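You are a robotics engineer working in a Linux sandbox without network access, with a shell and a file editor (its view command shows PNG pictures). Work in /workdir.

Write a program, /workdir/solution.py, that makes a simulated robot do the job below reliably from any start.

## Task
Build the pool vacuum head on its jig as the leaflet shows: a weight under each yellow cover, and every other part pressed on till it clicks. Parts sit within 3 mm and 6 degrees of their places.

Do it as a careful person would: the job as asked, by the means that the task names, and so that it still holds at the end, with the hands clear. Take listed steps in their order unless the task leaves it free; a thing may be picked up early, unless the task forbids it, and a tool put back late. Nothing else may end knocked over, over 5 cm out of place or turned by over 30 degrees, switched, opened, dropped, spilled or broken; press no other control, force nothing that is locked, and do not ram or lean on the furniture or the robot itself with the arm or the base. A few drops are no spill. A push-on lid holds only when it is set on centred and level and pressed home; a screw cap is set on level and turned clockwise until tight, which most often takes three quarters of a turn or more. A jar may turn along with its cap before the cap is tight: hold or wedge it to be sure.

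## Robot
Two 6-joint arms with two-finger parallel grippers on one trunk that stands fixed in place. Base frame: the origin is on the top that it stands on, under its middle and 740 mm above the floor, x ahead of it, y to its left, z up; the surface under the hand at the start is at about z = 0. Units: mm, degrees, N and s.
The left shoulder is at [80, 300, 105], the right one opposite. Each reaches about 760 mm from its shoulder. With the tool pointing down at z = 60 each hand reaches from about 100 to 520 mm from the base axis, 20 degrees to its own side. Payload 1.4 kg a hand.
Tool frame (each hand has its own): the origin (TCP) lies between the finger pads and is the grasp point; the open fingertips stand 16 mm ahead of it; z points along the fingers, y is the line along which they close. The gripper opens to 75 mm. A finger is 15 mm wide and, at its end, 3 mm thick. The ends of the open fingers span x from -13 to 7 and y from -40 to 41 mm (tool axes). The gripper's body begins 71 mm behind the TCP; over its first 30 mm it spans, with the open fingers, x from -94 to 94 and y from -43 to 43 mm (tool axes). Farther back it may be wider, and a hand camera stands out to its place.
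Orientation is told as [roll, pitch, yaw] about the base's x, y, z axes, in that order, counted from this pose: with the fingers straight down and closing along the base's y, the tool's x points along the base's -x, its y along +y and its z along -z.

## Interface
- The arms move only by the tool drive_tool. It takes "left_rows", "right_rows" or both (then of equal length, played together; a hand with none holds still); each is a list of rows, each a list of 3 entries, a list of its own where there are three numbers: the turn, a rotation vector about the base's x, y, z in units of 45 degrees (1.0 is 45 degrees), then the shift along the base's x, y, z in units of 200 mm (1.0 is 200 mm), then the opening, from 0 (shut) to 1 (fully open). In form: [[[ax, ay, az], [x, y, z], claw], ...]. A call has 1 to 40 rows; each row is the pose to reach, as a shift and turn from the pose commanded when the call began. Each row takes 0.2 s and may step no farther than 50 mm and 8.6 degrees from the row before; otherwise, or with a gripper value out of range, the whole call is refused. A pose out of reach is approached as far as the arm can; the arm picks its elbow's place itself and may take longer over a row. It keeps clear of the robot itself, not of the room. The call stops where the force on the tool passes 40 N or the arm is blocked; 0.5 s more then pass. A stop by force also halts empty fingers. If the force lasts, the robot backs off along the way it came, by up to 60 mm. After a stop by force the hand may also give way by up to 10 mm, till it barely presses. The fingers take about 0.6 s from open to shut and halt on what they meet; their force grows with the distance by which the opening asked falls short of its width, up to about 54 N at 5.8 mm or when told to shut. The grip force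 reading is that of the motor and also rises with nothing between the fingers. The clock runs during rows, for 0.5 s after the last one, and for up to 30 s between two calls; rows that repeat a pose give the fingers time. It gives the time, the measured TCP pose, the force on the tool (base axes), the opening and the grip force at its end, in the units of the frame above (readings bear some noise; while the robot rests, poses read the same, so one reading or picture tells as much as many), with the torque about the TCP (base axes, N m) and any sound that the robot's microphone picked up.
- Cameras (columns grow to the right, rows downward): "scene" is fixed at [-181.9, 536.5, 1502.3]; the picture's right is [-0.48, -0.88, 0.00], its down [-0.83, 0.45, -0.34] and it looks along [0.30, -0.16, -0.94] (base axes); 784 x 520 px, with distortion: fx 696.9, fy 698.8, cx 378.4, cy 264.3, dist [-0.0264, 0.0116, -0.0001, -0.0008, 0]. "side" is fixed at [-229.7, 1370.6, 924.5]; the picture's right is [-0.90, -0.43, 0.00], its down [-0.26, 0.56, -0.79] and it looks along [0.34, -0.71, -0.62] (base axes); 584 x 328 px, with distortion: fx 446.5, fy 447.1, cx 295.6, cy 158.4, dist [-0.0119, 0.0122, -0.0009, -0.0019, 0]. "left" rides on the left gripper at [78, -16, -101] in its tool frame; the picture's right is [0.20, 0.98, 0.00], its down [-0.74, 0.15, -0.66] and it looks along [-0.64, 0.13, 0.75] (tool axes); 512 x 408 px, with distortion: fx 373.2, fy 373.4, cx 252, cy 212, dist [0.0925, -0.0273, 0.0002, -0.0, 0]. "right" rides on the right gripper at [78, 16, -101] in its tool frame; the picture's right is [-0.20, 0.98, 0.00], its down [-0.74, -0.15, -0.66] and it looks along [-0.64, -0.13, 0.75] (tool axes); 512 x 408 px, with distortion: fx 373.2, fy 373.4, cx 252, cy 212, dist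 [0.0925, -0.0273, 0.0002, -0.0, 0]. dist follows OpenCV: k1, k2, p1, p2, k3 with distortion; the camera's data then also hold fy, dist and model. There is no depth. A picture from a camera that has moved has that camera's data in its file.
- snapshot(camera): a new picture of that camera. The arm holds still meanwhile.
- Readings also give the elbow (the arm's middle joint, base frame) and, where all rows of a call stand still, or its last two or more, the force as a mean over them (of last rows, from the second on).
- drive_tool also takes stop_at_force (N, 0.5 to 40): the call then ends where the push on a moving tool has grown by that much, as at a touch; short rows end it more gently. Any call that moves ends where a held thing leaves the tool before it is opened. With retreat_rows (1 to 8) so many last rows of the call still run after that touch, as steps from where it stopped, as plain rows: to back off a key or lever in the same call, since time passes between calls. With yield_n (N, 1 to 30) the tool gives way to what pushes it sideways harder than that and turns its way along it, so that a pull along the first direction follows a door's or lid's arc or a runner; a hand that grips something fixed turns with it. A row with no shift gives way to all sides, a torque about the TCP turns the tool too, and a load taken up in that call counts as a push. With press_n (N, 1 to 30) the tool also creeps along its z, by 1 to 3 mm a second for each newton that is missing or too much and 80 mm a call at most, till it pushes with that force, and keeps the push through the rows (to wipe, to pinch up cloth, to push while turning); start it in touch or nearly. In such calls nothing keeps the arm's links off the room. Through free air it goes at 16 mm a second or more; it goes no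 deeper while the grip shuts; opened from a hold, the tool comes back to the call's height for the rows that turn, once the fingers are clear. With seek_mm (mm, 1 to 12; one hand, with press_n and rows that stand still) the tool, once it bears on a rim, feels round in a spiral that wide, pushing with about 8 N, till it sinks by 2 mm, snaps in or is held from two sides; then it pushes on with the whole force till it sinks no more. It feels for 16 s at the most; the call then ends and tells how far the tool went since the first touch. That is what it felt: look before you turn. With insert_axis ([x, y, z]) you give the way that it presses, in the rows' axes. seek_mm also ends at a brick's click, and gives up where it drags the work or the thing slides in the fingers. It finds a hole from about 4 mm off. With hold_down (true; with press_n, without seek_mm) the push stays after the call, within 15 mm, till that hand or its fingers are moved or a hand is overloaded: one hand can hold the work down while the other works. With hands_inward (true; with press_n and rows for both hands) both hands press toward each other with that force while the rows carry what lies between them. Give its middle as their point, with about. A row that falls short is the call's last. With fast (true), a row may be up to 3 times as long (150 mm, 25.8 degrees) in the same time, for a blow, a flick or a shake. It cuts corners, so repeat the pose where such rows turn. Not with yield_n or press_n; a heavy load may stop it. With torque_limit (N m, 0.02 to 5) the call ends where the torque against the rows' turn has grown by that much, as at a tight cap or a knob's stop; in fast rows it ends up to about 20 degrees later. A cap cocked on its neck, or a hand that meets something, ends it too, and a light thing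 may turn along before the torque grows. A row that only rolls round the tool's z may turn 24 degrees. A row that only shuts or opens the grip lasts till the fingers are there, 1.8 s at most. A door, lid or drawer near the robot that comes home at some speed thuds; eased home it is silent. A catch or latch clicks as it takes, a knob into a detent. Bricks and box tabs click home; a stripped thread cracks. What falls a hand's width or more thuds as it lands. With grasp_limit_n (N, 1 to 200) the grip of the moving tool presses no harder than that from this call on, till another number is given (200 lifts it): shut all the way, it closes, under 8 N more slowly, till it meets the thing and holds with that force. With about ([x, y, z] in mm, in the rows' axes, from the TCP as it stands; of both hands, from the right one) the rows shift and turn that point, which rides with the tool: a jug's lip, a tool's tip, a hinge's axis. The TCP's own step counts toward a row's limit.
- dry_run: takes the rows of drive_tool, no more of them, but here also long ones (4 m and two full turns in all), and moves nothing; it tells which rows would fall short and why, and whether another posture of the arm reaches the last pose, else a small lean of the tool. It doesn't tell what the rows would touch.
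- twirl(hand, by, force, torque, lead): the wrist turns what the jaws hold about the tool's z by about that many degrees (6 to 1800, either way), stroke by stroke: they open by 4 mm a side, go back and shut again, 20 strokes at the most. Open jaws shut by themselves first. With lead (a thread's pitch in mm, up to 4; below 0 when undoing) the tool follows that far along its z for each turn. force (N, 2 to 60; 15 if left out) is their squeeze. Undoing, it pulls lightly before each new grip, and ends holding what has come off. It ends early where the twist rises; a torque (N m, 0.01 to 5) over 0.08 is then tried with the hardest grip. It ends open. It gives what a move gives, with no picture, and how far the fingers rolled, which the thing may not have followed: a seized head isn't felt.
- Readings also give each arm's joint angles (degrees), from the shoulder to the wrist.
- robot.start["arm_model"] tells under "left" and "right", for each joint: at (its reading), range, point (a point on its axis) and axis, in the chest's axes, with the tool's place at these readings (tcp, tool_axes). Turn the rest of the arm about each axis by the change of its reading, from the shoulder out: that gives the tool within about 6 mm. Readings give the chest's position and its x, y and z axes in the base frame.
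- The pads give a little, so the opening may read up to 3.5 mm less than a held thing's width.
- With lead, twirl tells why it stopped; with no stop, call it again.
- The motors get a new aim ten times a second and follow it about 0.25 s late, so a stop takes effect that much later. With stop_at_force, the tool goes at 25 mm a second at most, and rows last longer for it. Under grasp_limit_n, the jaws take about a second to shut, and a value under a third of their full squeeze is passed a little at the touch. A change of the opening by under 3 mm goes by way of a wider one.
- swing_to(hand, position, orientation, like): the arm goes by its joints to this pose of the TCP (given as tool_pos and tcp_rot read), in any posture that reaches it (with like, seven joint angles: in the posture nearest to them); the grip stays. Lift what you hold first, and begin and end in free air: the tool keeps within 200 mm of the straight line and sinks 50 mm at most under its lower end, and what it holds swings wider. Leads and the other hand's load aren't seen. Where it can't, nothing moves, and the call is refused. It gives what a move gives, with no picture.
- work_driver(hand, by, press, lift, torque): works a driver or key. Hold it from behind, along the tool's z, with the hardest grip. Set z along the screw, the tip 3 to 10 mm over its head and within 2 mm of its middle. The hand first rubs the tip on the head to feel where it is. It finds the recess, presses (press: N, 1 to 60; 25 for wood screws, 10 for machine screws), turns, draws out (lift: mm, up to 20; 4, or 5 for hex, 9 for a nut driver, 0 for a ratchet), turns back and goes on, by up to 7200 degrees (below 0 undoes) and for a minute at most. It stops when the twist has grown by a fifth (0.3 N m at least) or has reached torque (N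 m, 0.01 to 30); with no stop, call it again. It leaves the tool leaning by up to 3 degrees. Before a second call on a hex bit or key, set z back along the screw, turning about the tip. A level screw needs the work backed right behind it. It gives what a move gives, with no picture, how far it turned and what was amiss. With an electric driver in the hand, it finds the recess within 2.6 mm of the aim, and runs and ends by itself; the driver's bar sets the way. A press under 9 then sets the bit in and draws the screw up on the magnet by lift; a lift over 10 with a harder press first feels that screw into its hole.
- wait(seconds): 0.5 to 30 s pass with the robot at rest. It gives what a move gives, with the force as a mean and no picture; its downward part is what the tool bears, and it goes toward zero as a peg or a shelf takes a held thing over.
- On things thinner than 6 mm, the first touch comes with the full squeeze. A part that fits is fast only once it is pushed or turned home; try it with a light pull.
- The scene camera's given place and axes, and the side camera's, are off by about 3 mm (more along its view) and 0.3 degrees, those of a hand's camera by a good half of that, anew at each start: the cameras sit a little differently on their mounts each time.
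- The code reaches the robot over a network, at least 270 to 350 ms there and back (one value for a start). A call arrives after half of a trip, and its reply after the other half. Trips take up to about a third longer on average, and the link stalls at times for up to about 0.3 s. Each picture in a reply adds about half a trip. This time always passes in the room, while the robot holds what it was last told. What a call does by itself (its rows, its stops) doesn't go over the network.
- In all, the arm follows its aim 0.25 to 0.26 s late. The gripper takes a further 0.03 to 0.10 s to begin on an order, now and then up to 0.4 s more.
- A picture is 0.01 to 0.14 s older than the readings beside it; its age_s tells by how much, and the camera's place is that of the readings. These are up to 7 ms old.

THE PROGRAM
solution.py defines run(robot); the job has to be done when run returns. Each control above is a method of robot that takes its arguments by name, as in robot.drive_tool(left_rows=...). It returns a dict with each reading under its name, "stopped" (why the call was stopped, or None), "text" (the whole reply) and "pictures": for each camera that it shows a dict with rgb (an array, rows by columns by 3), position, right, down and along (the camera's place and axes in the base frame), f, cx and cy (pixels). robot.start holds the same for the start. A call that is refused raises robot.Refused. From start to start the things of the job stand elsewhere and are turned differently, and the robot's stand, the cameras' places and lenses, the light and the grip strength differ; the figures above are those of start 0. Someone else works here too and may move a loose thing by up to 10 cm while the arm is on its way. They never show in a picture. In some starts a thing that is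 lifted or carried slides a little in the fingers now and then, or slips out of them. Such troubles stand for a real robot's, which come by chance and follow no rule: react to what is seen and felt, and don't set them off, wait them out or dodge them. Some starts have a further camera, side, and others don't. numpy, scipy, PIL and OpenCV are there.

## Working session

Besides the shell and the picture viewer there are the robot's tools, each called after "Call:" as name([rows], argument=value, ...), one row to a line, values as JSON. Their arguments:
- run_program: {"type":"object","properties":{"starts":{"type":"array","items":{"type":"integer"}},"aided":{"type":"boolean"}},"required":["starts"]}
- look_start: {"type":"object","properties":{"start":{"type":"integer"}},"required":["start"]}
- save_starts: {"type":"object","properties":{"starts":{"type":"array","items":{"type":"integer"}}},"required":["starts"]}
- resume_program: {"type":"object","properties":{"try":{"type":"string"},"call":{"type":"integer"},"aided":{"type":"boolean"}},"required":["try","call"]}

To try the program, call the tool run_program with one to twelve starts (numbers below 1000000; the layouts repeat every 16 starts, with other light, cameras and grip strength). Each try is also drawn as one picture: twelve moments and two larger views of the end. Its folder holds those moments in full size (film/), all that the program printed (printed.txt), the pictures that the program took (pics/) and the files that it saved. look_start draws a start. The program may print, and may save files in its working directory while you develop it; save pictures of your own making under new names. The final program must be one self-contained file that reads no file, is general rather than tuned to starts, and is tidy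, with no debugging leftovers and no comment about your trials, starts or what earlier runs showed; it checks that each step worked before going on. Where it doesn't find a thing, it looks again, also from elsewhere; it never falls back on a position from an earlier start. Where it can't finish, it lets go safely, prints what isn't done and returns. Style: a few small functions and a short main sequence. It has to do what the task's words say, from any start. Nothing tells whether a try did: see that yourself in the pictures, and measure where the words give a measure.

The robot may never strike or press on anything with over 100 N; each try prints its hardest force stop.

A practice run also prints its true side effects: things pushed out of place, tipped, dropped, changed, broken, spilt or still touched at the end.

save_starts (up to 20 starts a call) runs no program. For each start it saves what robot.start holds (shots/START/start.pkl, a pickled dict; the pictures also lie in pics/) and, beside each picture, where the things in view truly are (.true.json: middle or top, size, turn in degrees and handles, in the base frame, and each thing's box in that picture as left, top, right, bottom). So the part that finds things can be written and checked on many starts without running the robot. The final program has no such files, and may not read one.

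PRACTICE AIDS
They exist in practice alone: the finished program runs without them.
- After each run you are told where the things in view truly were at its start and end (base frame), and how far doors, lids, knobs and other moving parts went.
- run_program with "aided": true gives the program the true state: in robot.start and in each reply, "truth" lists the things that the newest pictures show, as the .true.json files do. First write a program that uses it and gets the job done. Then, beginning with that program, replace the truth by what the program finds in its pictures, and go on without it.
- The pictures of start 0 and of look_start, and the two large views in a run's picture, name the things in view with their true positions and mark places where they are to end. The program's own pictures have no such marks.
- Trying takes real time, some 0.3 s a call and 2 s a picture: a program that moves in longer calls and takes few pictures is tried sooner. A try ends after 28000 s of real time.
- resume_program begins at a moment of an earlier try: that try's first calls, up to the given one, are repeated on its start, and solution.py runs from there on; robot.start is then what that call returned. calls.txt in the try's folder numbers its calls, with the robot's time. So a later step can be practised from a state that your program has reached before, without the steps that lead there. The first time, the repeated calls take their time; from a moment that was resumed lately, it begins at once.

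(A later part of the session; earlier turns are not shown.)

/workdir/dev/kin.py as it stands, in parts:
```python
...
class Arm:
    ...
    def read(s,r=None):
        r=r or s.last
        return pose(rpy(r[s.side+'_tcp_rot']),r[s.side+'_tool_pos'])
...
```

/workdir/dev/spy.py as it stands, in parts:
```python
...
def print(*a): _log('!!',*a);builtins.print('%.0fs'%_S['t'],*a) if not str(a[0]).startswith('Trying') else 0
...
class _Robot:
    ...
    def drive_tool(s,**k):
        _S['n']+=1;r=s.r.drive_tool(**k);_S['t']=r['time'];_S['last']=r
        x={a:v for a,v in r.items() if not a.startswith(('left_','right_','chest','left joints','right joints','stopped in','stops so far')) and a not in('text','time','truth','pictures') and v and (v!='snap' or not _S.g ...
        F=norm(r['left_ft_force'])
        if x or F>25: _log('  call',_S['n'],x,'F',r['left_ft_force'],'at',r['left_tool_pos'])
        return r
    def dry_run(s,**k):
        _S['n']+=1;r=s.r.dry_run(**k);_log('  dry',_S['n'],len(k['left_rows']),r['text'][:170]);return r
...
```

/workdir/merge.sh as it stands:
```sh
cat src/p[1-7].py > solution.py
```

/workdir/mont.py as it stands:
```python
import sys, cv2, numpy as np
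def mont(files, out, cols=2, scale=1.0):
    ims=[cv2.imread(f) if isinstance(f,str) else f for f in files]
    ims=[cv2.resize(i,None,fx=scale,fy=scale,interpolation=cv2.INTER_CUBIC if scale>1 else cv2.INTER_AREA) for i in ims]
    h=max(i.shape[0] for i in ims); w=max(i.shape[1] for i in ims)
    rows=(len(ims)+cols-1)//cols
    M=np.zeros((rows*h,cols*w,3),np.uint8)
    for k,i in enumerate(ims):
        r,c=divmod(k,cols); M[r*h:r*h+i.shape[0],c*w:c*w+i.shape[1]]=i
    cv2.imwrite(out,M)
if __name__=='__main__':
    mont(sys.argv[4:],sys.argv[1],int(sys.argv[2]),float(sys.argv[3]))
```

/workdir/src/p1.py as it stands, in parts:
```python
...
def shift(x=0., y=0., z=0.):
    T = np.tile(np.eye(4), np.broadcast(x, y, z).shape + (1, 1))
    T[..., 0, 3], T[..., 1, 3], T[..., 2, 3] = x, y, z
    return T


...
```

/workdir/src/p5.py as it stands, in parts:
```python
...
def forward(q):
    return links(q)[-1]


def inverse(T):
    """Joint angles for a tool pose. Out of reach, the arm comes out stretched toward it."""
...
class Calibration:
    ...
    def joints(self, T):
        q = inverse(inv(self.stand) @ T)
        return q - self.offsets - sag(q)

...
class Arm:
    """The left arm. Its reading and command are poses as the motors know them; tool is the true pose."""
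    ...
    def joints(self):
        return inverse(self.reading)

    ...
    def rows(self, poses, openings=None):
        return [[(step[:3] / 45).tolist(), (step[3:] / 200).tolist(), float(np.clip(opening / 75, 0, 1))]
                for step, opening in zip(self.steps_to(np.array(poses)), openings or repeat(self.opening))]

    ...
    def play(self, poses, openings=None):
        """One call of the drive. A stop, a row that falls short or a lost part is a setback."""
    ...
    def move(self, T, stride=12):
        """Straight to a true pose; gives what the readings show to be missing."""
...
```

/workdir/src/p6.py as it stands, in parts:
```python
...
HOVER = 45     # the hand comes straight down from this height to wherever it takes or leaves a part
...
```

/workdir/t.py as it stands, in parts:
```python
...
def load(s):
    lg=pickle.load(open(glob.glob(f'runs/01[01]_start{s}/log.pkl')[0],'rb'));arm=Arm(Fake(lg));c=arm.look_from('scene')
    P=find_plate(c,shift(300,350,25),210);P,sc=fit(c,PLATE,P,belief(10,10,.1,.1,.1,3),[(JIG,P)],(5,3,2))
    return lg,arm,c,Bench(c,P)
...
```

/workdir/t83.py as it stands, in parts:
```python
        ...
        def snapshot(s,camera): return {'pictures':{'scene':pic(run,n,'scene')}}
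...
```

```bash
cd /workdir; cat dev/spy.py dev/exp.py dev/lib.py dev/exp2.py dev/guard.py
```

```text
# development harness: logs every step, keeps the pictures and the winning fits
import traceback,builtins
_G=globals();_S=dict(fits=[],n=0,t=0,cam=None,truth=None)
def _log(*a): builtins.print(*a,file=_S['f'],flush=True)
def print(*a): _log('!!',*a);builtins.print('%.0fs'%_S['t'],*a) if not str(a[0]).startswith('Trying') else 0
def _wrap(name,after=None,before=None):
    f=_G[name]
    def g(*a,**k):
        if before: before(*a,**k)
        _S['fits']=[] if name in('measure','sight_held','seen_seated') else _S['fits'];r=None
        try: r=f(*a,**k);return r
        finally:
            if after: after(r,*a,**k)
    _G[name]=g
_fit=fit
def fit(camera,shape,X,prior,others=(),*a,**k):
    r=_fit(camera,shape,X,prior,others,*a,**k);_S['fits'].append((camera,shape,X,r[0],r[1],others))
    if shape is PLATE and _S.get('cal'): _S['calfits'].append('%.2f'%r[1])
    return r
def _name(sh): return next((k for k,v in _G.items() if v is sh or getattr(v,'shape',0) is sh and isinstance(v,Kind)),None)
def _shown(tag,arm):
    im=None;o=[];keep=[]
    for sh in dict.fromkeys(f[1] for f in _S['fits']):
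        F=[f for f in _S['fits'] if f[1] is sh];c,_,X0,X,sc,others=max(F,key=lambda f:f[4])
        if tag in('seat','held') and sh is not PLATE:
            c,_,X0,X,sc,others=min(F,key=lambda f:abs(f[3]-arm.tool@arm.held.pose).sum());o+=['(%.2f %.2f)'%(F[0][4],max(f[4] for f in F[1:]))]
        im=draw(c,sh,X,others,im=im,z=1);keep.append((_name(sh),F[0][2],X,[(_name(s),Y) for s,Y in others]))
        o+=['%.2f/%d'%(sc,len(F)),(X-F[0][2])[:3,3].round(1),twist(X@inv(F[0][2]))[3:].round(1)]
    if im is not None: cv2.imwrite('f%04d_%s.jpg'%(_S['n'],tag),im);pickle.dump((c.pose,arm.tool,arm.gap,keep),open('f%04d.pkl'%_S['n'],'wb'))
    _log('  #%d'%_S['n'],tag,*o)
_wrap('measure',lambda r,arm,b,p,*a:_shown('m_'+p.kind.name[:3],arm))
_wrap('sight_held',lambda r,arm,b,c:_shown('held',arm) if not b.on_plate(Part(arm.held.kind,arm.tool@arm.held.pose)) else 0)
_wrap('sight_seat',lambda r,arm,b:_shown('seat',arm))
_wrap('seen_seated',lambda r,arm,b,p,s:(_shown('check',arm),r or _log('   not seated',p.kind.name,s[:3,3].round())))
_wrap('calibrate',lambda r,arm,b:(_S.update(cal=0),_log('cal',*_S['calfits'],twist(inv(BASE)@arm.calibration.stand@BASE),arm.calibration.offsets)),lambda *a:_S.update(cal=1,calfits=[]))
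_wrap('survey',lambda r,arm,b:_log('%.0fs cpu %.0f call %d survey'%(_S['t'],time.process_time(),_S['n']),[b.missing(k) for k in KINDS],'seated',len(b.seated)))
def _mv(m): return None if m is None else '%s at %s like %.2f cost %.0f w %d skew %s q %s stop %s'%(m.part.kind.name,m.part.pose[:3,3].round(),m.part.likeness,m.cost,m.grip.width,m.skew.round(),inverse(m.tool).round(),None if m.stop is None else (m.stop[:3,3].round(),m.stop[2,:3].round(1)))
def _dump(arm,b):
    P=lambda L:[(KINDS.index(p.kind),p.pose,p.likeness,p.measured) for p in L]
    pickle.dump(dict(plate=b.plate,boards=[X for _,X in b.fixtures[2:]],leaflet=b.leaflet[1],loose=P(b.loose),seated=P(b.seated),shunned=b.shunned,cal=vars(arm.calibration),reading=arm.reading,gap=arm.gap,
        held=arm.held and P([arm.held])),open('b%04d.pkl'%_S['n'],'wb'))
_wrap('recover',None,_dump);_wrap('next_move',None,lambda arm,b,*a:_dump(arm,b))
_wrap('inspect',lambda r,arm,b,p:r is not False and _log('   inspected',p.kind.name,p.pose[:3,3].round(),'q',arm.joints.round()))
_ts=Bench.take_stock
def _t(self,*a,**k):
    old=self.loose[:];_ts(self,*a,**k);new=[p for p in self.loose if p not in old]
    if new: _log('   found',*['%s %s %.2f;'%(p.kind.name[:3],p.pose[:3,3].round().astype(int),p.likeness) for p in new])
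Bench.take_stock=_t
_wrap('next_move',lambda r,*a:_log(' plan',_mv(r)))
_wrap('pick',lambda r,arm,*a:_log(' picked',_mv(r),'gap',arm.gap))
_wrap('press_home',lambda r,arm,g:_log(' pressed',arm.held and arm.held.kind.name,r,(arm.tool-g)[:3,3].round(1),'lead',arm.lead.round(1),'lags',*_S['lags']),lambda *a:_S.update(lags=[]))
_wrap('put_down',lambda r,arm,*a:_log(' put down lags',*_S['lags']),lambda *a:_S.update(lags=[]))
_wrap('review',None,lambda arm,b:arm.catches!=sum(p.kind.clicks for p in b.seated) and _log('   REVIEW',arm.catches,len(b.seated)))
_wrap('press_home',lambda *a:_S.update(press=0),lambda *a:_S.update(press=1))
_wrap('wiggle',lambda *a:_S['lags'].append('W'))
_move=Arm.move;_S['lags']=[]
def _m(self,*a,**k):
    c=self.clicked;r=_move(self,*a,**k);_S['lags'].append('%.1f'%-r[2]+('*' if self.clicked and not c else ''));return r
Arm.move=_m
_look=Arm.look
def _l(self):
    n,b=_S['n'],self.reading;c=_look(self)
    if _S['n']>n+1: _log('  look x%d moved %.1f %.1f'%(_S['n']-n,apart(b,self.reading),angle(b,self.reading)))
    return c
Arm.look=_l
class _Robot:
    def __init__(s,r): s.r=r;s.start=r.start;s.Refused=r.Refused
    def drive_tool(s,**k):
        _S['n']+=1;r=s.r.drive_tool(**k);_S['t']=r['time'];_S['last']=r
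        x={a:v for a,v in r.items() if not a.startswith(('left_','right_','chest','left joints','right joints','stopped in','stops so far')) and a not in('text','time','truth','pictures') and v and (v!='snap' or not _S.get('press'))}
        F=norm(r['left_ft_force'])
        if x or F>25: _log('  call',_S['n'],x,'F',r['left_ft_force'],'at',r['left_tool_pos'])
        return r
    def dry_run(s,**k):
        _S['n']+=1;r=s.r.dry_run(**k);_log('  dry',_S['n'],len(k['left_rows']),r['text'][:170]);return r
    def snapshot(s,**k):
        _S['n']+=1;r=s.r.snapshot(**k)
        if r.get('heard'): _log('  snapshot',_S['n'],'heard',r['heard'])
        return r
_run=run
def run(robot):
    _S['f']=open('out.txt','w');t0=time.time()
    try: _run(_Robot(robot))
    except Exception: _log(traceback.format_exc());raise
    finally: _log('real',time.strftime('%H:%M:%S',time.gmtime(t0)),time.strftime('%H:%M:%S'))
exec(open('/workdir/dev/lib.py').read())
exec(open('/workdir/dev/spy.py').read())
import glob
for f in sorted(glob.glob('/workdir/src/p[1-9].py')): exec(compile(open(f).read(),f,'exec'))
import sys,pickle,time,json;sys.path.insert(0,'/workdir')
from mont import mont
np.set_printoptions(precision=2,suppress=True,linewidth=170)
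def draw(cam,shape,X,others=(),z=2,im=None,crop=0):
    if im is None: im=cv2.resize(cam.rgb[...,::-1].clip(0,255).astype(np.uint8),None,fx=z,fy=z,interpolation=cv2.INTER_CUBIC)
    E=visible_edges(cam,shape,X,others,False)
    if len(E.points):
        _,e,w=seek_edges(cam,E,X,2)
        for p,g in zip((cam.project(apply(X,E.points))+.5)*z-.5,(w>.2)&(abs(e)<1.2)): cv2.circle(im,tuple((p*16).astype(int).tolist()),12,(0,255,0) if g else (0,0,255),-1,cv2.LINE_AA,4)
    if crop: im=cv2.getRectSubPix(im,(crop*z,crop*z),tuple((cam.project(X[:3,3])*z).tolist()))
    return im
exec(open('/workdir/dev/lib.py').read())
exec(open('/workdir/dev/spy.py').read())
def _shot(arm,tag,X=None):
    c=arm.look();im=c.rgb[...,::-1].clip(0,255).astype(np.uint8).copy()
    if X is not None:
        Y,s=fit(c,WHEEL.shape,X,belief(4,4,4,6,6,6),(),FROM_AFAR)
        _log('   shot',_S['n'],tag,'gap',arm.gap,'wheel in tool',twist(inv(arm.tool)@Y)[:3].round(1),(inv(arm.tool)@Y)[:3,1].round(2),'%.2f'%s,'tool',arm.tool[:3,3].round(1),'q2 %.0f'%arm.joints[2])
    cv2.putText(im,'%d %s gap %.1f'%(_S['n'],tag,arm.gap),(110,85),0,.6,(0,0,255),2);cv2.imwrite('g%04d.jpg'%_S['n'],im)
def _run(robot):
    arm=Arm(robot);bench=find_bench(arm);calibrate(arm,bench);survey(arm,bench)
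    h=bench.parts(HANDLE)[0]
    m=pick(arm,bench,plan(arm,bench,[h],bench.plate@shift(*HANDLE.seats[0]),aside=True));put_down(arm,bench,[m.stop])
    survey(arm,bench)
    for at in (478,477),(641,647):
        part=min(bench.parts(WHEEL),key=lambda p:apart(p.pose,shift(*at)));inspect(arm,bench,part)
        m=pick(arm,bench,plan(arm,bench,[part],bench.plate@shift(*WHEEL.seats[-1]),aside=True));put_down(arm,bench,[m.stop])
    part=min(bench.parts(WHEEL),key=lambda p:apart(p.pose,shift(625,711)))
    for k in range(4):
        part.measured=False;inspect(arm,bench,part);_dump(arm,bench)
        move=plan(arm,bench,[part],bench.plate@shift(*WHEEL.seats[-1]),aside=True)
        move=close_in(arm,bench,prepare(arm,bench,move));_log('final',_mv(move)[:100],'opening',arm.opening,'grip',(inv(move.tool)@part.pose)[:3,3].round(1),(inv(move.tool)@part.pose)[:3,1].round(2))
        _S['lags']=[];_log('miss',arm.settle(move.tool),_S['lags']);_shot(arm,'down',part.pose)
        arm.set_jaws(*np.arange(arm.opening - 4, move.grip.width - 4, -4), 0);_shot(arm,'shut',part.pose)
        if arm.gap<20: return
        arm.set_jaws(arm.gap-1,arm.gap+3,50);_shot(arm,'open',part.pose);arm.move(shift(z=HOVER)@arm.tool);travel(arm,bench,LOOKOUTS[0])
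exec(open('/workdir/dev/lib.py').read())
def run(robot):
    arm=Arm(robot);rng=np.random.default_rng(0);out=[]
    while len(out)<260:
        az=rng.uniform(-75,60);r=rng.uniform(120,190);spin=rng.uniform(-100,100);pitch=rng.uniform(-25,15);roll=rng.uniform(-10,10)
        T=BASE@turn(z=az)@shift(r,0,-105)@turn(y=pitch)@turn(x=roll)@turn(z=spin)@DOWN
        # come in from 80 mm farther out at a fixed height
        z=rng.uniform(18,110);P=np.array([shift(*(turn(z=az)[:3,0]*d+[0,0,z]))@T for d in np.arange(76,-41,-3)])
        q=inverse(P);ok=leeway(q)>1;n=np.argmin(np.r_[ok,False])
        if n<25: continue
        P=P[:n];rows=[[(s[:3]/45).tolist(),(s[3:]/200).tolist(),.6] for s in arm.steps_to(P)]
        try: rep=robot.dry_run(left_rows=rows)
        except robot.Refused as e: print(e);continue
        out.append((P,{k:v for k,v in rep.items() if k!='pictures'}))
        if len(out)<3: print(rep['text'][:600])
    pickle.dump(out,open('guard.pkl','wb'))
```

```bash
cd /workdir; tail -62 runs/040_start214/calls.txt | tr '\n' ';' | cut -c1-1800; ls runs/040_start214/pics | tail -12; ls runs/040_start214/film; python - <<'E'
exec(open('dev/h.py').read())
import glob
fs=sorted(glob.glob('runs/040_start214/pics/*_left.png'))[-6:]
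ims=[cv2.imread(f) for f in fs]
mont(ims,'v/a.png',3,1)
E
```

```text
471 802.3 s drive_tool;472 803.3 s drive_tool;473 804.5 s drive_tool;474 805.7 s drive_tool;475 806.7 s drive_tool;476 807.9 s drive_tool;477 809.1 s drive_tool;478 810.1 s drive_tool;479 811.4 s drive_tool;480 812.5 s drive_tool;481 813.6 s drive_tool;482 814.8 s drive_tool;483 816.0 s drive_tool;484 817.1 s drive_tool;485 818.3 s drive_tool;486 819.5 s drive_tool;487 820.6 s drive_tool;488 821.8 s drive_tool;489 823.0 s drive_tool;490 824.0 s drive_tool;491 825.3 s drive_tool;492 826.4 s drive_tool;493 827.4 s drive_tool;494 828.6 s drive_tool;495 829.9 s drive_tool;496 830.9 s drive_tool;497 832.1 s drive_tool;498 833.3 s drive_tool;499 834.4 s drive_tool;500 835.6 s drive_tool;501 836.8 s drive_tool;502 837.8 s drive_tool;503 839.0 s drive_tool;504 840.2 s drive_tool;505 841.2 s drive_tool;506 842.4 s drive_tool;507 843.6 s drive_tool;508 844.7 s drive_tool;509 845.9 s drive_tool;510 847.1 s drive_tool;511 848.2 s drive_tool;512 849.4 s drive_tool;513 850.6 s drive_tool;514 851.7 s drive_tool;515 852.9 s drive_tool;516 854.1 s drive_tool;517 855.1 s drive_tool;518 856.4 s drive_tool;519 857.6 s drive_tool;520 858.6 s drive_tool;521 859.8 s drive_tool;522 861.0 s drive_tool;523 862.0 s drive_tool;524 863.2 s drive_tool;525 864.4 s drive_tool;526 865.5 s drive_tool;527 866.7 s drive_tool;528 868.0 s drive_tool;529 869.0 s drive_tool;530 870.3 s drive_tool;531 871.5 s drive_tool;532 872.6 s drive_tool;
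474_left.json
474_left.png
480_left.json
480_left.png
486_left.json
486_left.png
489_left.json
489_left.png
492_left.json
492_left.png
495_left.json
495_left.png
00_0s.png
01_48s.png
02_93s.png
03_133s.png
04_205s.png
05_285s.png
06_406s.png
07_516s.png
08_603s.png
09_672s.png
10_750s.png
11_873s.png
```

View /workdir/v/a.png

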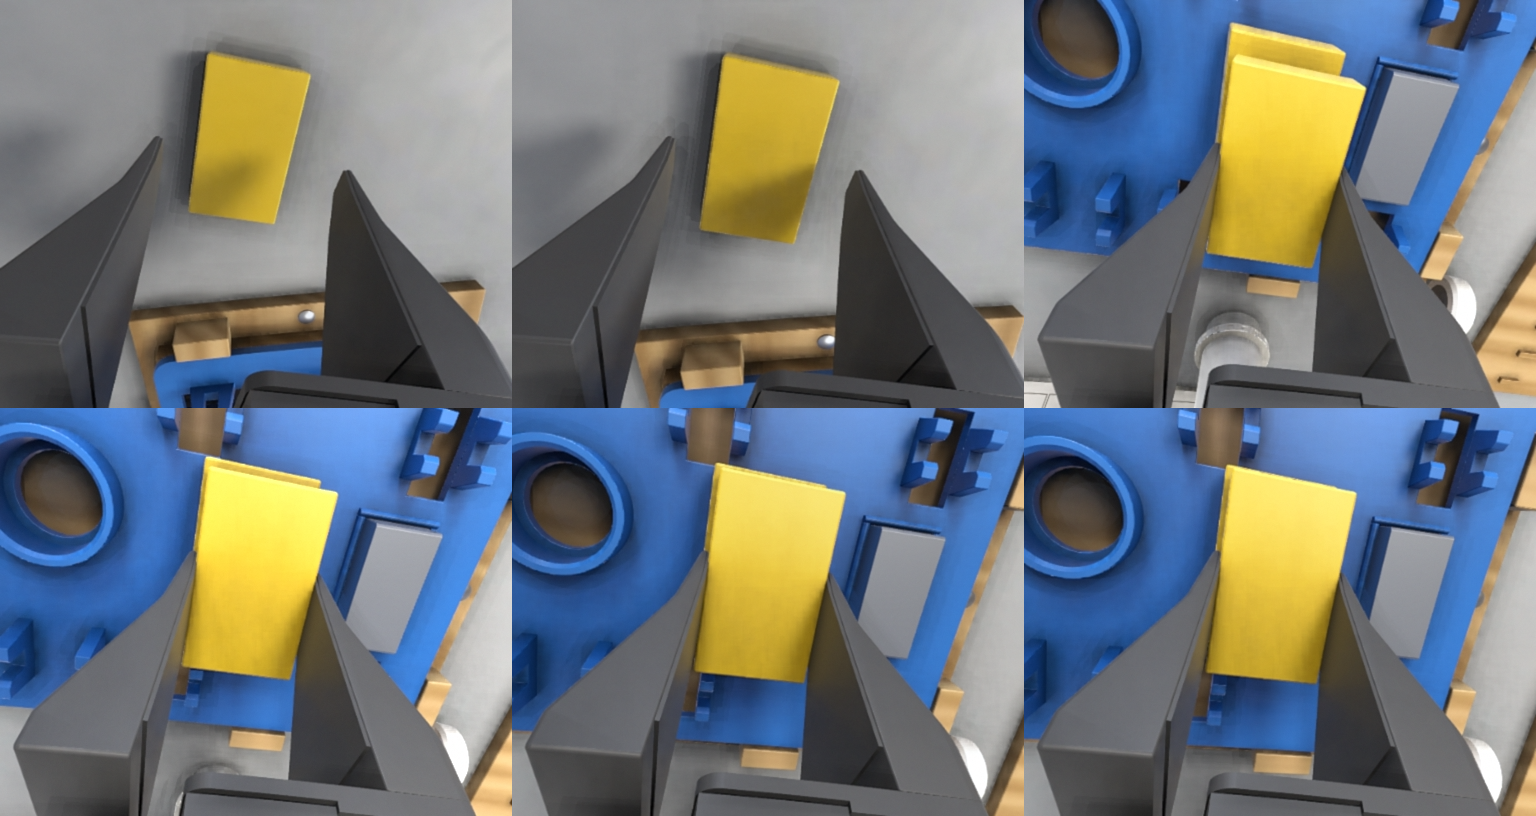

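```bash
cd /workdir; cat > solution.py <<'E'
def run(robot):
    def show(t,r): print(t,r.get('stopped'),r.get('left_tool_pos'),r.get('left_ft_force'),r.get('left_finger_gap'),r.get('heard'))
    print(robot.start.get('text','')[:700])
    show('wait',robot.wait(seconds=.5))
    r=robot.drive_tool(left_rows=[[[0,0,0],[0,0,.055*k],0] for k in range(1,5)]);show('up',r);print(r['text'][:500])
    g=r['left_finger_gap']
    show('open',robot.drive_tool(left_rows=[[[0,0,0],[0,0,0],o/75] for o in (g-1,g+3,g+14)]))
    show('up',robot.drive_tool(left_rows=[[[0,0,0],[0,0,.055*k],(g+14)/75] for k in range(1,5)]))
    show('up',robot.drive_tool(left_rows=[[[0,0,0],[0,0,.055*k],(g+14)/75] for k in range(1,5)]))
    robot.snapshot(camera='left')
E
```

```text
(no output)
```

Call:
resume_program(try="040_start214", call=466)

```text
start 214: the program ran to its end; ended at 803 s after 6 calls; force stops 4, the hardest at 46 N; side effects: none; picture: runs/041_start214/film.png
truly, at the start (base frame, mm): steel weight middle [150.0, 94.0, 7.0], turned 144.0 degrees; steel weight middle [276.0, 62.0, 7.0], turned -69.0 degrees; steel weight middle [557.0, -9.0, 7.0], turned 38.0 degrees; steel weight middle [401.0, 138.0, 7.0], turned -29.0 degrees; vacuum wheel middle [168.0, 569.0, 18.0], turned -34.0 degrees; vacuum wheel middle [602.0, 750.0, 18.0], turned 148.0 degrees; vacuum wheel middle [345.0, 776.0, 28.0], turned -40.0 degrees; vacuum wheel middle [123.0, 664.0, 18.0], turned -88.0 degrees; vacuum wheel middle [210.0, 663.0, 18.0], turned 87.0 degrees; vacuum wheel middle [414.0, 612.0, 18.0], turned -94.0 degrees; vacuum wheel middle [582.0, 664.0, 18.0], turned -48.0 degrees; vacuum wheel middle [227.0, 855.0, 18.0], turned -169.0 degrees; weight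 cover middle [466.0, 348.0, 9.0], turned -69.0 degrees; weight cover middle [461.0, 241.0, 9.0], turned 21.0 degrees; weight cover middle [480.0, 60.0, 9.0], turned 175.0 degrees; weight cover middle [566.0, 106.0, 9.0], turned 106.0 degrees
truly, at the end (base frame, mm): steel weight middle [314.0, 474.0, 32.0], turned -90.0 degrees; steel weight middle [314.0, 264.0, 32.0], turned -90.0 degrees; steel weight middle [314.0, 536.0, 32.0], turned 90.0 degrees; steel weight middle [314.0, 326.0, 32.0], turned -90.0 degrees; vacuum wheel middle [168.0, 569.0, 18.0], turned -34.0 degrees; vacuum wheel middle [602.0, 750.0, 18.0], turned 148.0 degrees; vacuum wheel middle [345.0, 776.0, 28.0], turned -40.0 degrees; vacuum wheel middle [123.0, 664.0, 18.0], turned -88.0 degrees; vacuum wheel middle [210.0, 663.0, 18.0], turned 87.0 degrees; vacuum wheel middle [414.0, 612.0, 18.0], turned -94.0 degrees; vacuum wheel middle [582.0, 664.0, 18.0], turned -48.0 degrees; vacuum wheel middle [227.0, 855.0, 18.0], turned -169.0 degrees; weight cover middle [314.0, 326.0, 34.0], turned -90.0 degrees; weight cover middle [314.0, 264.0, 34.0], turned 90.0 degrees; weight cover middle [310.0, 474.0, 36.0], turned 89.0 degrees; weight cover middle [311.0, 476.0, 54.0], turned -91.0 degrees
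time: 796.4
left_tool_pos: [312.7, 472.0, 71.7]
left_tcp_rot: [1.5, 26.8, -0.8]
left_ft_force: [12.0, -0.2, 17.8]
left_torque: [-0.21, -0.12, 0.23]
left_finger_gap: 42.0
left_grip_force: 50.8
left_joint angles: [-24.3, 38.5, 0.0, 75.3, 90.2, 102.4, -22.8]
left_elbow: [228.5, 376.9, 313.0]
left hand out of reach, approached as far as the arm can: row 1 (row 1: joint 4 at its end (1 is at the shoulder); short by 10.0 mm and 3.0 degrees)
right_tool_pos: [399.9, -297.3, 130.9]
right_tcp_rot: [0.1, -0.3, -0.4]
right_ft_force: [-1.4, 0.1, -0.4]
right_torque: [0.02, -0.03, -0.03]
right_finger_gap: 75.4
right_grip_force: 0.0
right_joint angles: [0.3, 25.1, 0.0, 72.5, 82.2, 89.9, 0.7]
right_elbow: [1
wait None [312.7, 472.0, 71.7] [12.0, 0.7, 16.7] 42.0 None
up None [312.7, 472.0, 71.7] [11.6, 0.6, 18.1] 42.0 None
time: 798.7
left_tool_pos: [312.7, 472.0, 71.7]
left_tcp_rot: [1.5, 26.8, -0.8]
left_ft_force: [11.6, 0.6, 18.1]
left_torque: [-0.22, -0.1, 0.18]
left_finger_gap: 42.0
left_grip_force: 51.0
left_joint angles: [-24.3, 38.5, 0.0, 75.3, 90.2, 102.4, -22.8]
left_elbow: [228.5, 376.9, 313.0]
left hand out of reach, approached as far as the arm can: row 1 (row 1: joint 4 at its end (1 is at the shoulder); short by 11.0 mm and 0.0 degrees)
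right_tool_pos: [399.9, -297.3, 130.9]
right_tcp_rot: [0.1, -0.
open None [312.7, 472.5, 66.0] [-0.1, -0.5, 2.2] 55.5 None
up None [312.6, 472.5, 66.0] [-0.6, -1.6, 1.6] 55.5 None
up None [312.6, 472.5, 65.9] [-0.8, -1.6, 1.5] 55.5 None
```

```bash
cd /workdir; sh merge.sh
```

```text
(no output)
```

```bash
cd /workdir; cat > dev/exp3.py <<'E'
exec(open('/workdir/dev/lib.py').read())
def run(robot):
    class R:
        start=robot.start;Refused=robot.Refused
        def drive_tool(s,**k):
            r=robot.drive_tool(**k);print('  ',len(k['left_rows']),r['stopped'],r['left_tool_pos'],r['left_ft_force'],r['left_joint angles'],[(a,v) for a,v in r.items() if 'reach' in a]);return r
    arm=Arm(R());arm.opening=0
    print(arm.joints)
    q=arm.joints
    for d in (2,4,6,8):
        for up in (0,10):
            T=forward(q-[0,0,0,d,0,0]);T[:3,3]=arm.reading[:3,3]+[0,0,up]
            print(d,up,inverse(T),robot.dry_run(left_rows=arm.rows([T]))['text'][:200].replace('\n',' '))
    for d in (2,4,6,8):
        T=forward(arm.joints-[0,0,0,d,0,0]);T[:3,3]=arm.reading[:3,3]+[0,0,10];print(d,inverse(T))
        with suppress(Setback): arm.play([T])
        if arm.joints[3]<89: break
    with suppress(Setback): arm.move(shift(z=HOVER)@arm.tool)
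E
printf "import sys; sys.path.insert(0,'/workdir/dev')\nfrom exp3 import run\n" > solution.py; python - <<'E'
import pickle,glob
s=pickle.load(open(sorted(glob.glob('/workdir/shots/*/start.pkl'))[0],'rb'))
print([j['range'] for j in s['arm_model']['left']['joints']] if 'joints' in s['arm_model']['left'] else s['arm_model']['left'])
E
```

```text
{'at': [0.21, 24.99, 0.0, 72.52, 82.85, 89.87, 0.39], 'range': [[-148.0, 173.0], [-88.0, 118.0], [0.0, 0.0], [2.0, 175.0], [-88.0, 88.0], [2.0, 178.0], [-118.0, 118.0]], 'point': [[60.0, 300.0, -40.9], [80.0, 299.9, 0.0], [80.0, 299.9, 0.0], [191.5, 299.5, 239.3], [442.3, 298.5, 266.8], [481.3, 298.4, 192.6], [441.6, 298.5, 157.5]], 'axis': [[0.0, 0.0, -1.0], [0.0037, 1.0, 0.0], [0.0, 0.0, 0.0], [0.0037, 1.0, 0.0], [0.0037, 1.0, 0.0], [1.0, -0.0037, -0.0062], [0.0062, 0.0022, 1.0]], 'slides': [False, False, False, False, False, False, False], 'tcp': [396.8, 298.1, 26.8], 'tool_axes': [[-1.0, -0.0031, 0.0062], [-0.0031, 1.0, -0.0022], [-0.0062, -0.0022, -1.0]]}
```

Call:
resume_program(try="040_start214", call=466)

```text
start 214: the program ran to its end; ended at 805 s after 13 calls; force stops 0; side effects: vh cover is still touched; picture: runs/042_start214/film.png
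truly, at the start (base frame, mm): steel weight middle [150.0, 94.0, 7.0], turned 144.0 degrees; steel weight middle [276.0, 62.0, 7.0], turned -69.0 degrees; steel weight middle [557.0, -9.0, 7.0], turned 38.0 degrees; steel weight middle [401.0, 138.0, 7.0], turned -29.0 degrees; vacuum wheel middle [168.0, 569.0, 18.0], turned -34.0 degrees; vacuum wheel middle [602.0, 750.0, 18.0], turned 148.0 degrees; vacuum wheel middle [345.0, 776.0, 28.0], turned -40.0 degrees; vacuum wheel middle [123.0, 664.0, 18.0], turned -88.0 degrees; vacuum wheel middle [210.0, 663.0, 18.0], turned 87.0 degrees; vacuum wheel middle [414.0, 612.0, 18.0], turned -94.0 degrees; vacuum wheel middle [582.0, 664.0, 18.0], turned -48.0 degrees; vacuum wheel middle [227.0, 855.0, 18.0], turned -169.0 degrees; weight cover middle [466.0, 348.0, 9.0], turned -69.0 degrees; weight cover middle [461.0, 241.0, 9.0], turned 21.0 degrees; weight cover middle [480.0, 60.0, 9.0], turned 175.0 degrees; weight cover middle [566.0, 106.0, 9.0], turned 106.0 degrees
truly, at the end (base frame, mm): steel weight middle [314.0, 536.0, 32.0], turned 90.0 degrees; vacuum wheel middle [168.0, 569.0, 18.0], turned -34.0 degrees; vacuum wheel middle [602.0, 750.0, 18.0], turned 148.0 degrees; vacuum wheel middle [345.0, 776.0, 28.0], turned -40.0 degrees; vacuum wheel middle [123.0, 664.0, 18.0], turned -88.0 degrees; vacuum wheel middle [210.0, 663.0, 18.0], turned 87.0 degrees; vacuum wheel middle [414.0, 612.0, 18.0], turned -94.0 degrees; vacuum wheel middle [227.0, 855.0, 18.0], turned -169.0 degrees; weight cover middle [314.0, 326.0, 34.0], turned -90.0 degrees; weight cover middle [314.0, 264.0, 34.0], turned 90.0 degrees; weight cover middle [311.0, 474.0, 36.0], turned 89.0 degrees; weight cover middle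 [346.0, 491.0, 82.0], turned -90.0 degrees; hose cuff middle [475.0, 486.0, 34.0], turned -83.0 degrees; pole handle middle [414.0, 812.0, 67.0], turned -120.0 degrees; vacuum head plate middle [314.0, 400.0, 34.0], turned -90.0 degrees; orange swim shorts middle [322.0, -167.0, 23.0]
[-24.35  38.5   75.25  90.23 102.43 -22.86]
2 0 [-24.35  36.64  77.28  88.06 102.43 -22.86] every row is in reach
2 10 [-24.35  36.25  75.61  90.11 102.43 -22.86] left hand would fall short: row 1 (row 1: joint 4 at its end (1 is at the shoulder); short by 10.0 mm and 2.0 degrees; no clear posture reaches the last pose from here; it does with the tool turned by
4 0 [-24.35  34.78  79.31  85.88 102.43 -22.86] every row is in reach
4 10 [-24.35  34.4   77.63  87.95 102.43 -22.86] left hand would fall short: row 1 (row 1: joint 4 at its end (1 is at the shoulder); short by 10.0 mm and 4.0 degrees; no clear posture reaches the last pose from here; it does with the tool turned by
6 0 [-24.35  32.93  81.34  83.7  102.43 -22.86] every row is in reach
6 10 [-24.35  32.55  79.65  85.78 102.43 -22.86] left hand would fall short: row 1 (row 1: joint 4 at its end (1 is at the shoulder); short by 10.0 mm and 6.0 degrees; another posture of the arm reaches the last pose)
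8 0 [-24.35  31.09  83.37  81.52 102.43 -22.86] every row is in reach
8 10 [-24.35  30.7   81.67  83.61 102.43 -22.86] every row is in reach
2 [-24.35  36.25  75.61  90.11 102.43 -22.86]
   1 None [312.7, 472.0, 71.7] [11.0, 0.4, 17.2] [-24.3, 38.5, 0.0, 75.3, 90.2, 102.4, -22.8] [('left hand out of reach, approached as far as the arm can', 'row 1 (row 1: joint 4 at its end (1 is at the shoulder); short by 10.0 mm and 2.0 degrees)')]
4 [-24.32  34.36  77.7   87.89 102.51 -22.83]
   1 None [312.7, 472.0, 71.7] [12.5, 0.8, 16.9] [-24.3, 38.5, 0.0, 75.3, 90.2, 102.4, -22.8] [('left hand out of reach, approached as far as the arm can', 'row 1 (row 1: joint 4 at its end (1 is at the shoulder); short by 11.0 mm and 4.0 degrees)')]
6 [-24.32  32.51  79.71  85.73 102.51 -22.83]
   1 None [312.7, 472.0, 71.7] [11.3, 2.0, 16.9] [-24.3, 38.5, 0.0, 75.3, 90.2, 102.4, -22.8] [('left hand out of reach, approached as far as the arm can', 'row 1 (row 1: joint 4 at its end (1 is at the shoulder); short by 10.0 mm and 6.0 degrees)')]
8 [-24.32  30.66  81.73  83.56 102.51 -22.83]
   1 None [313.7, 472.4, 76.3] [5.7, 3.5, 0.8] [-24.6, 33.2, 0.0, 79.8, 85.1, 102.1, -22.7] []
   4 None [346.5, 486.4, 99.3] [-6.5, -2.7, -2.7] [-24.8, 34.6, 0.0, 69.4, 86.9, 101.3, -22.3] []
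```

```bash
cd /workdir; sh merge.sh
```

```text
(no output)
```

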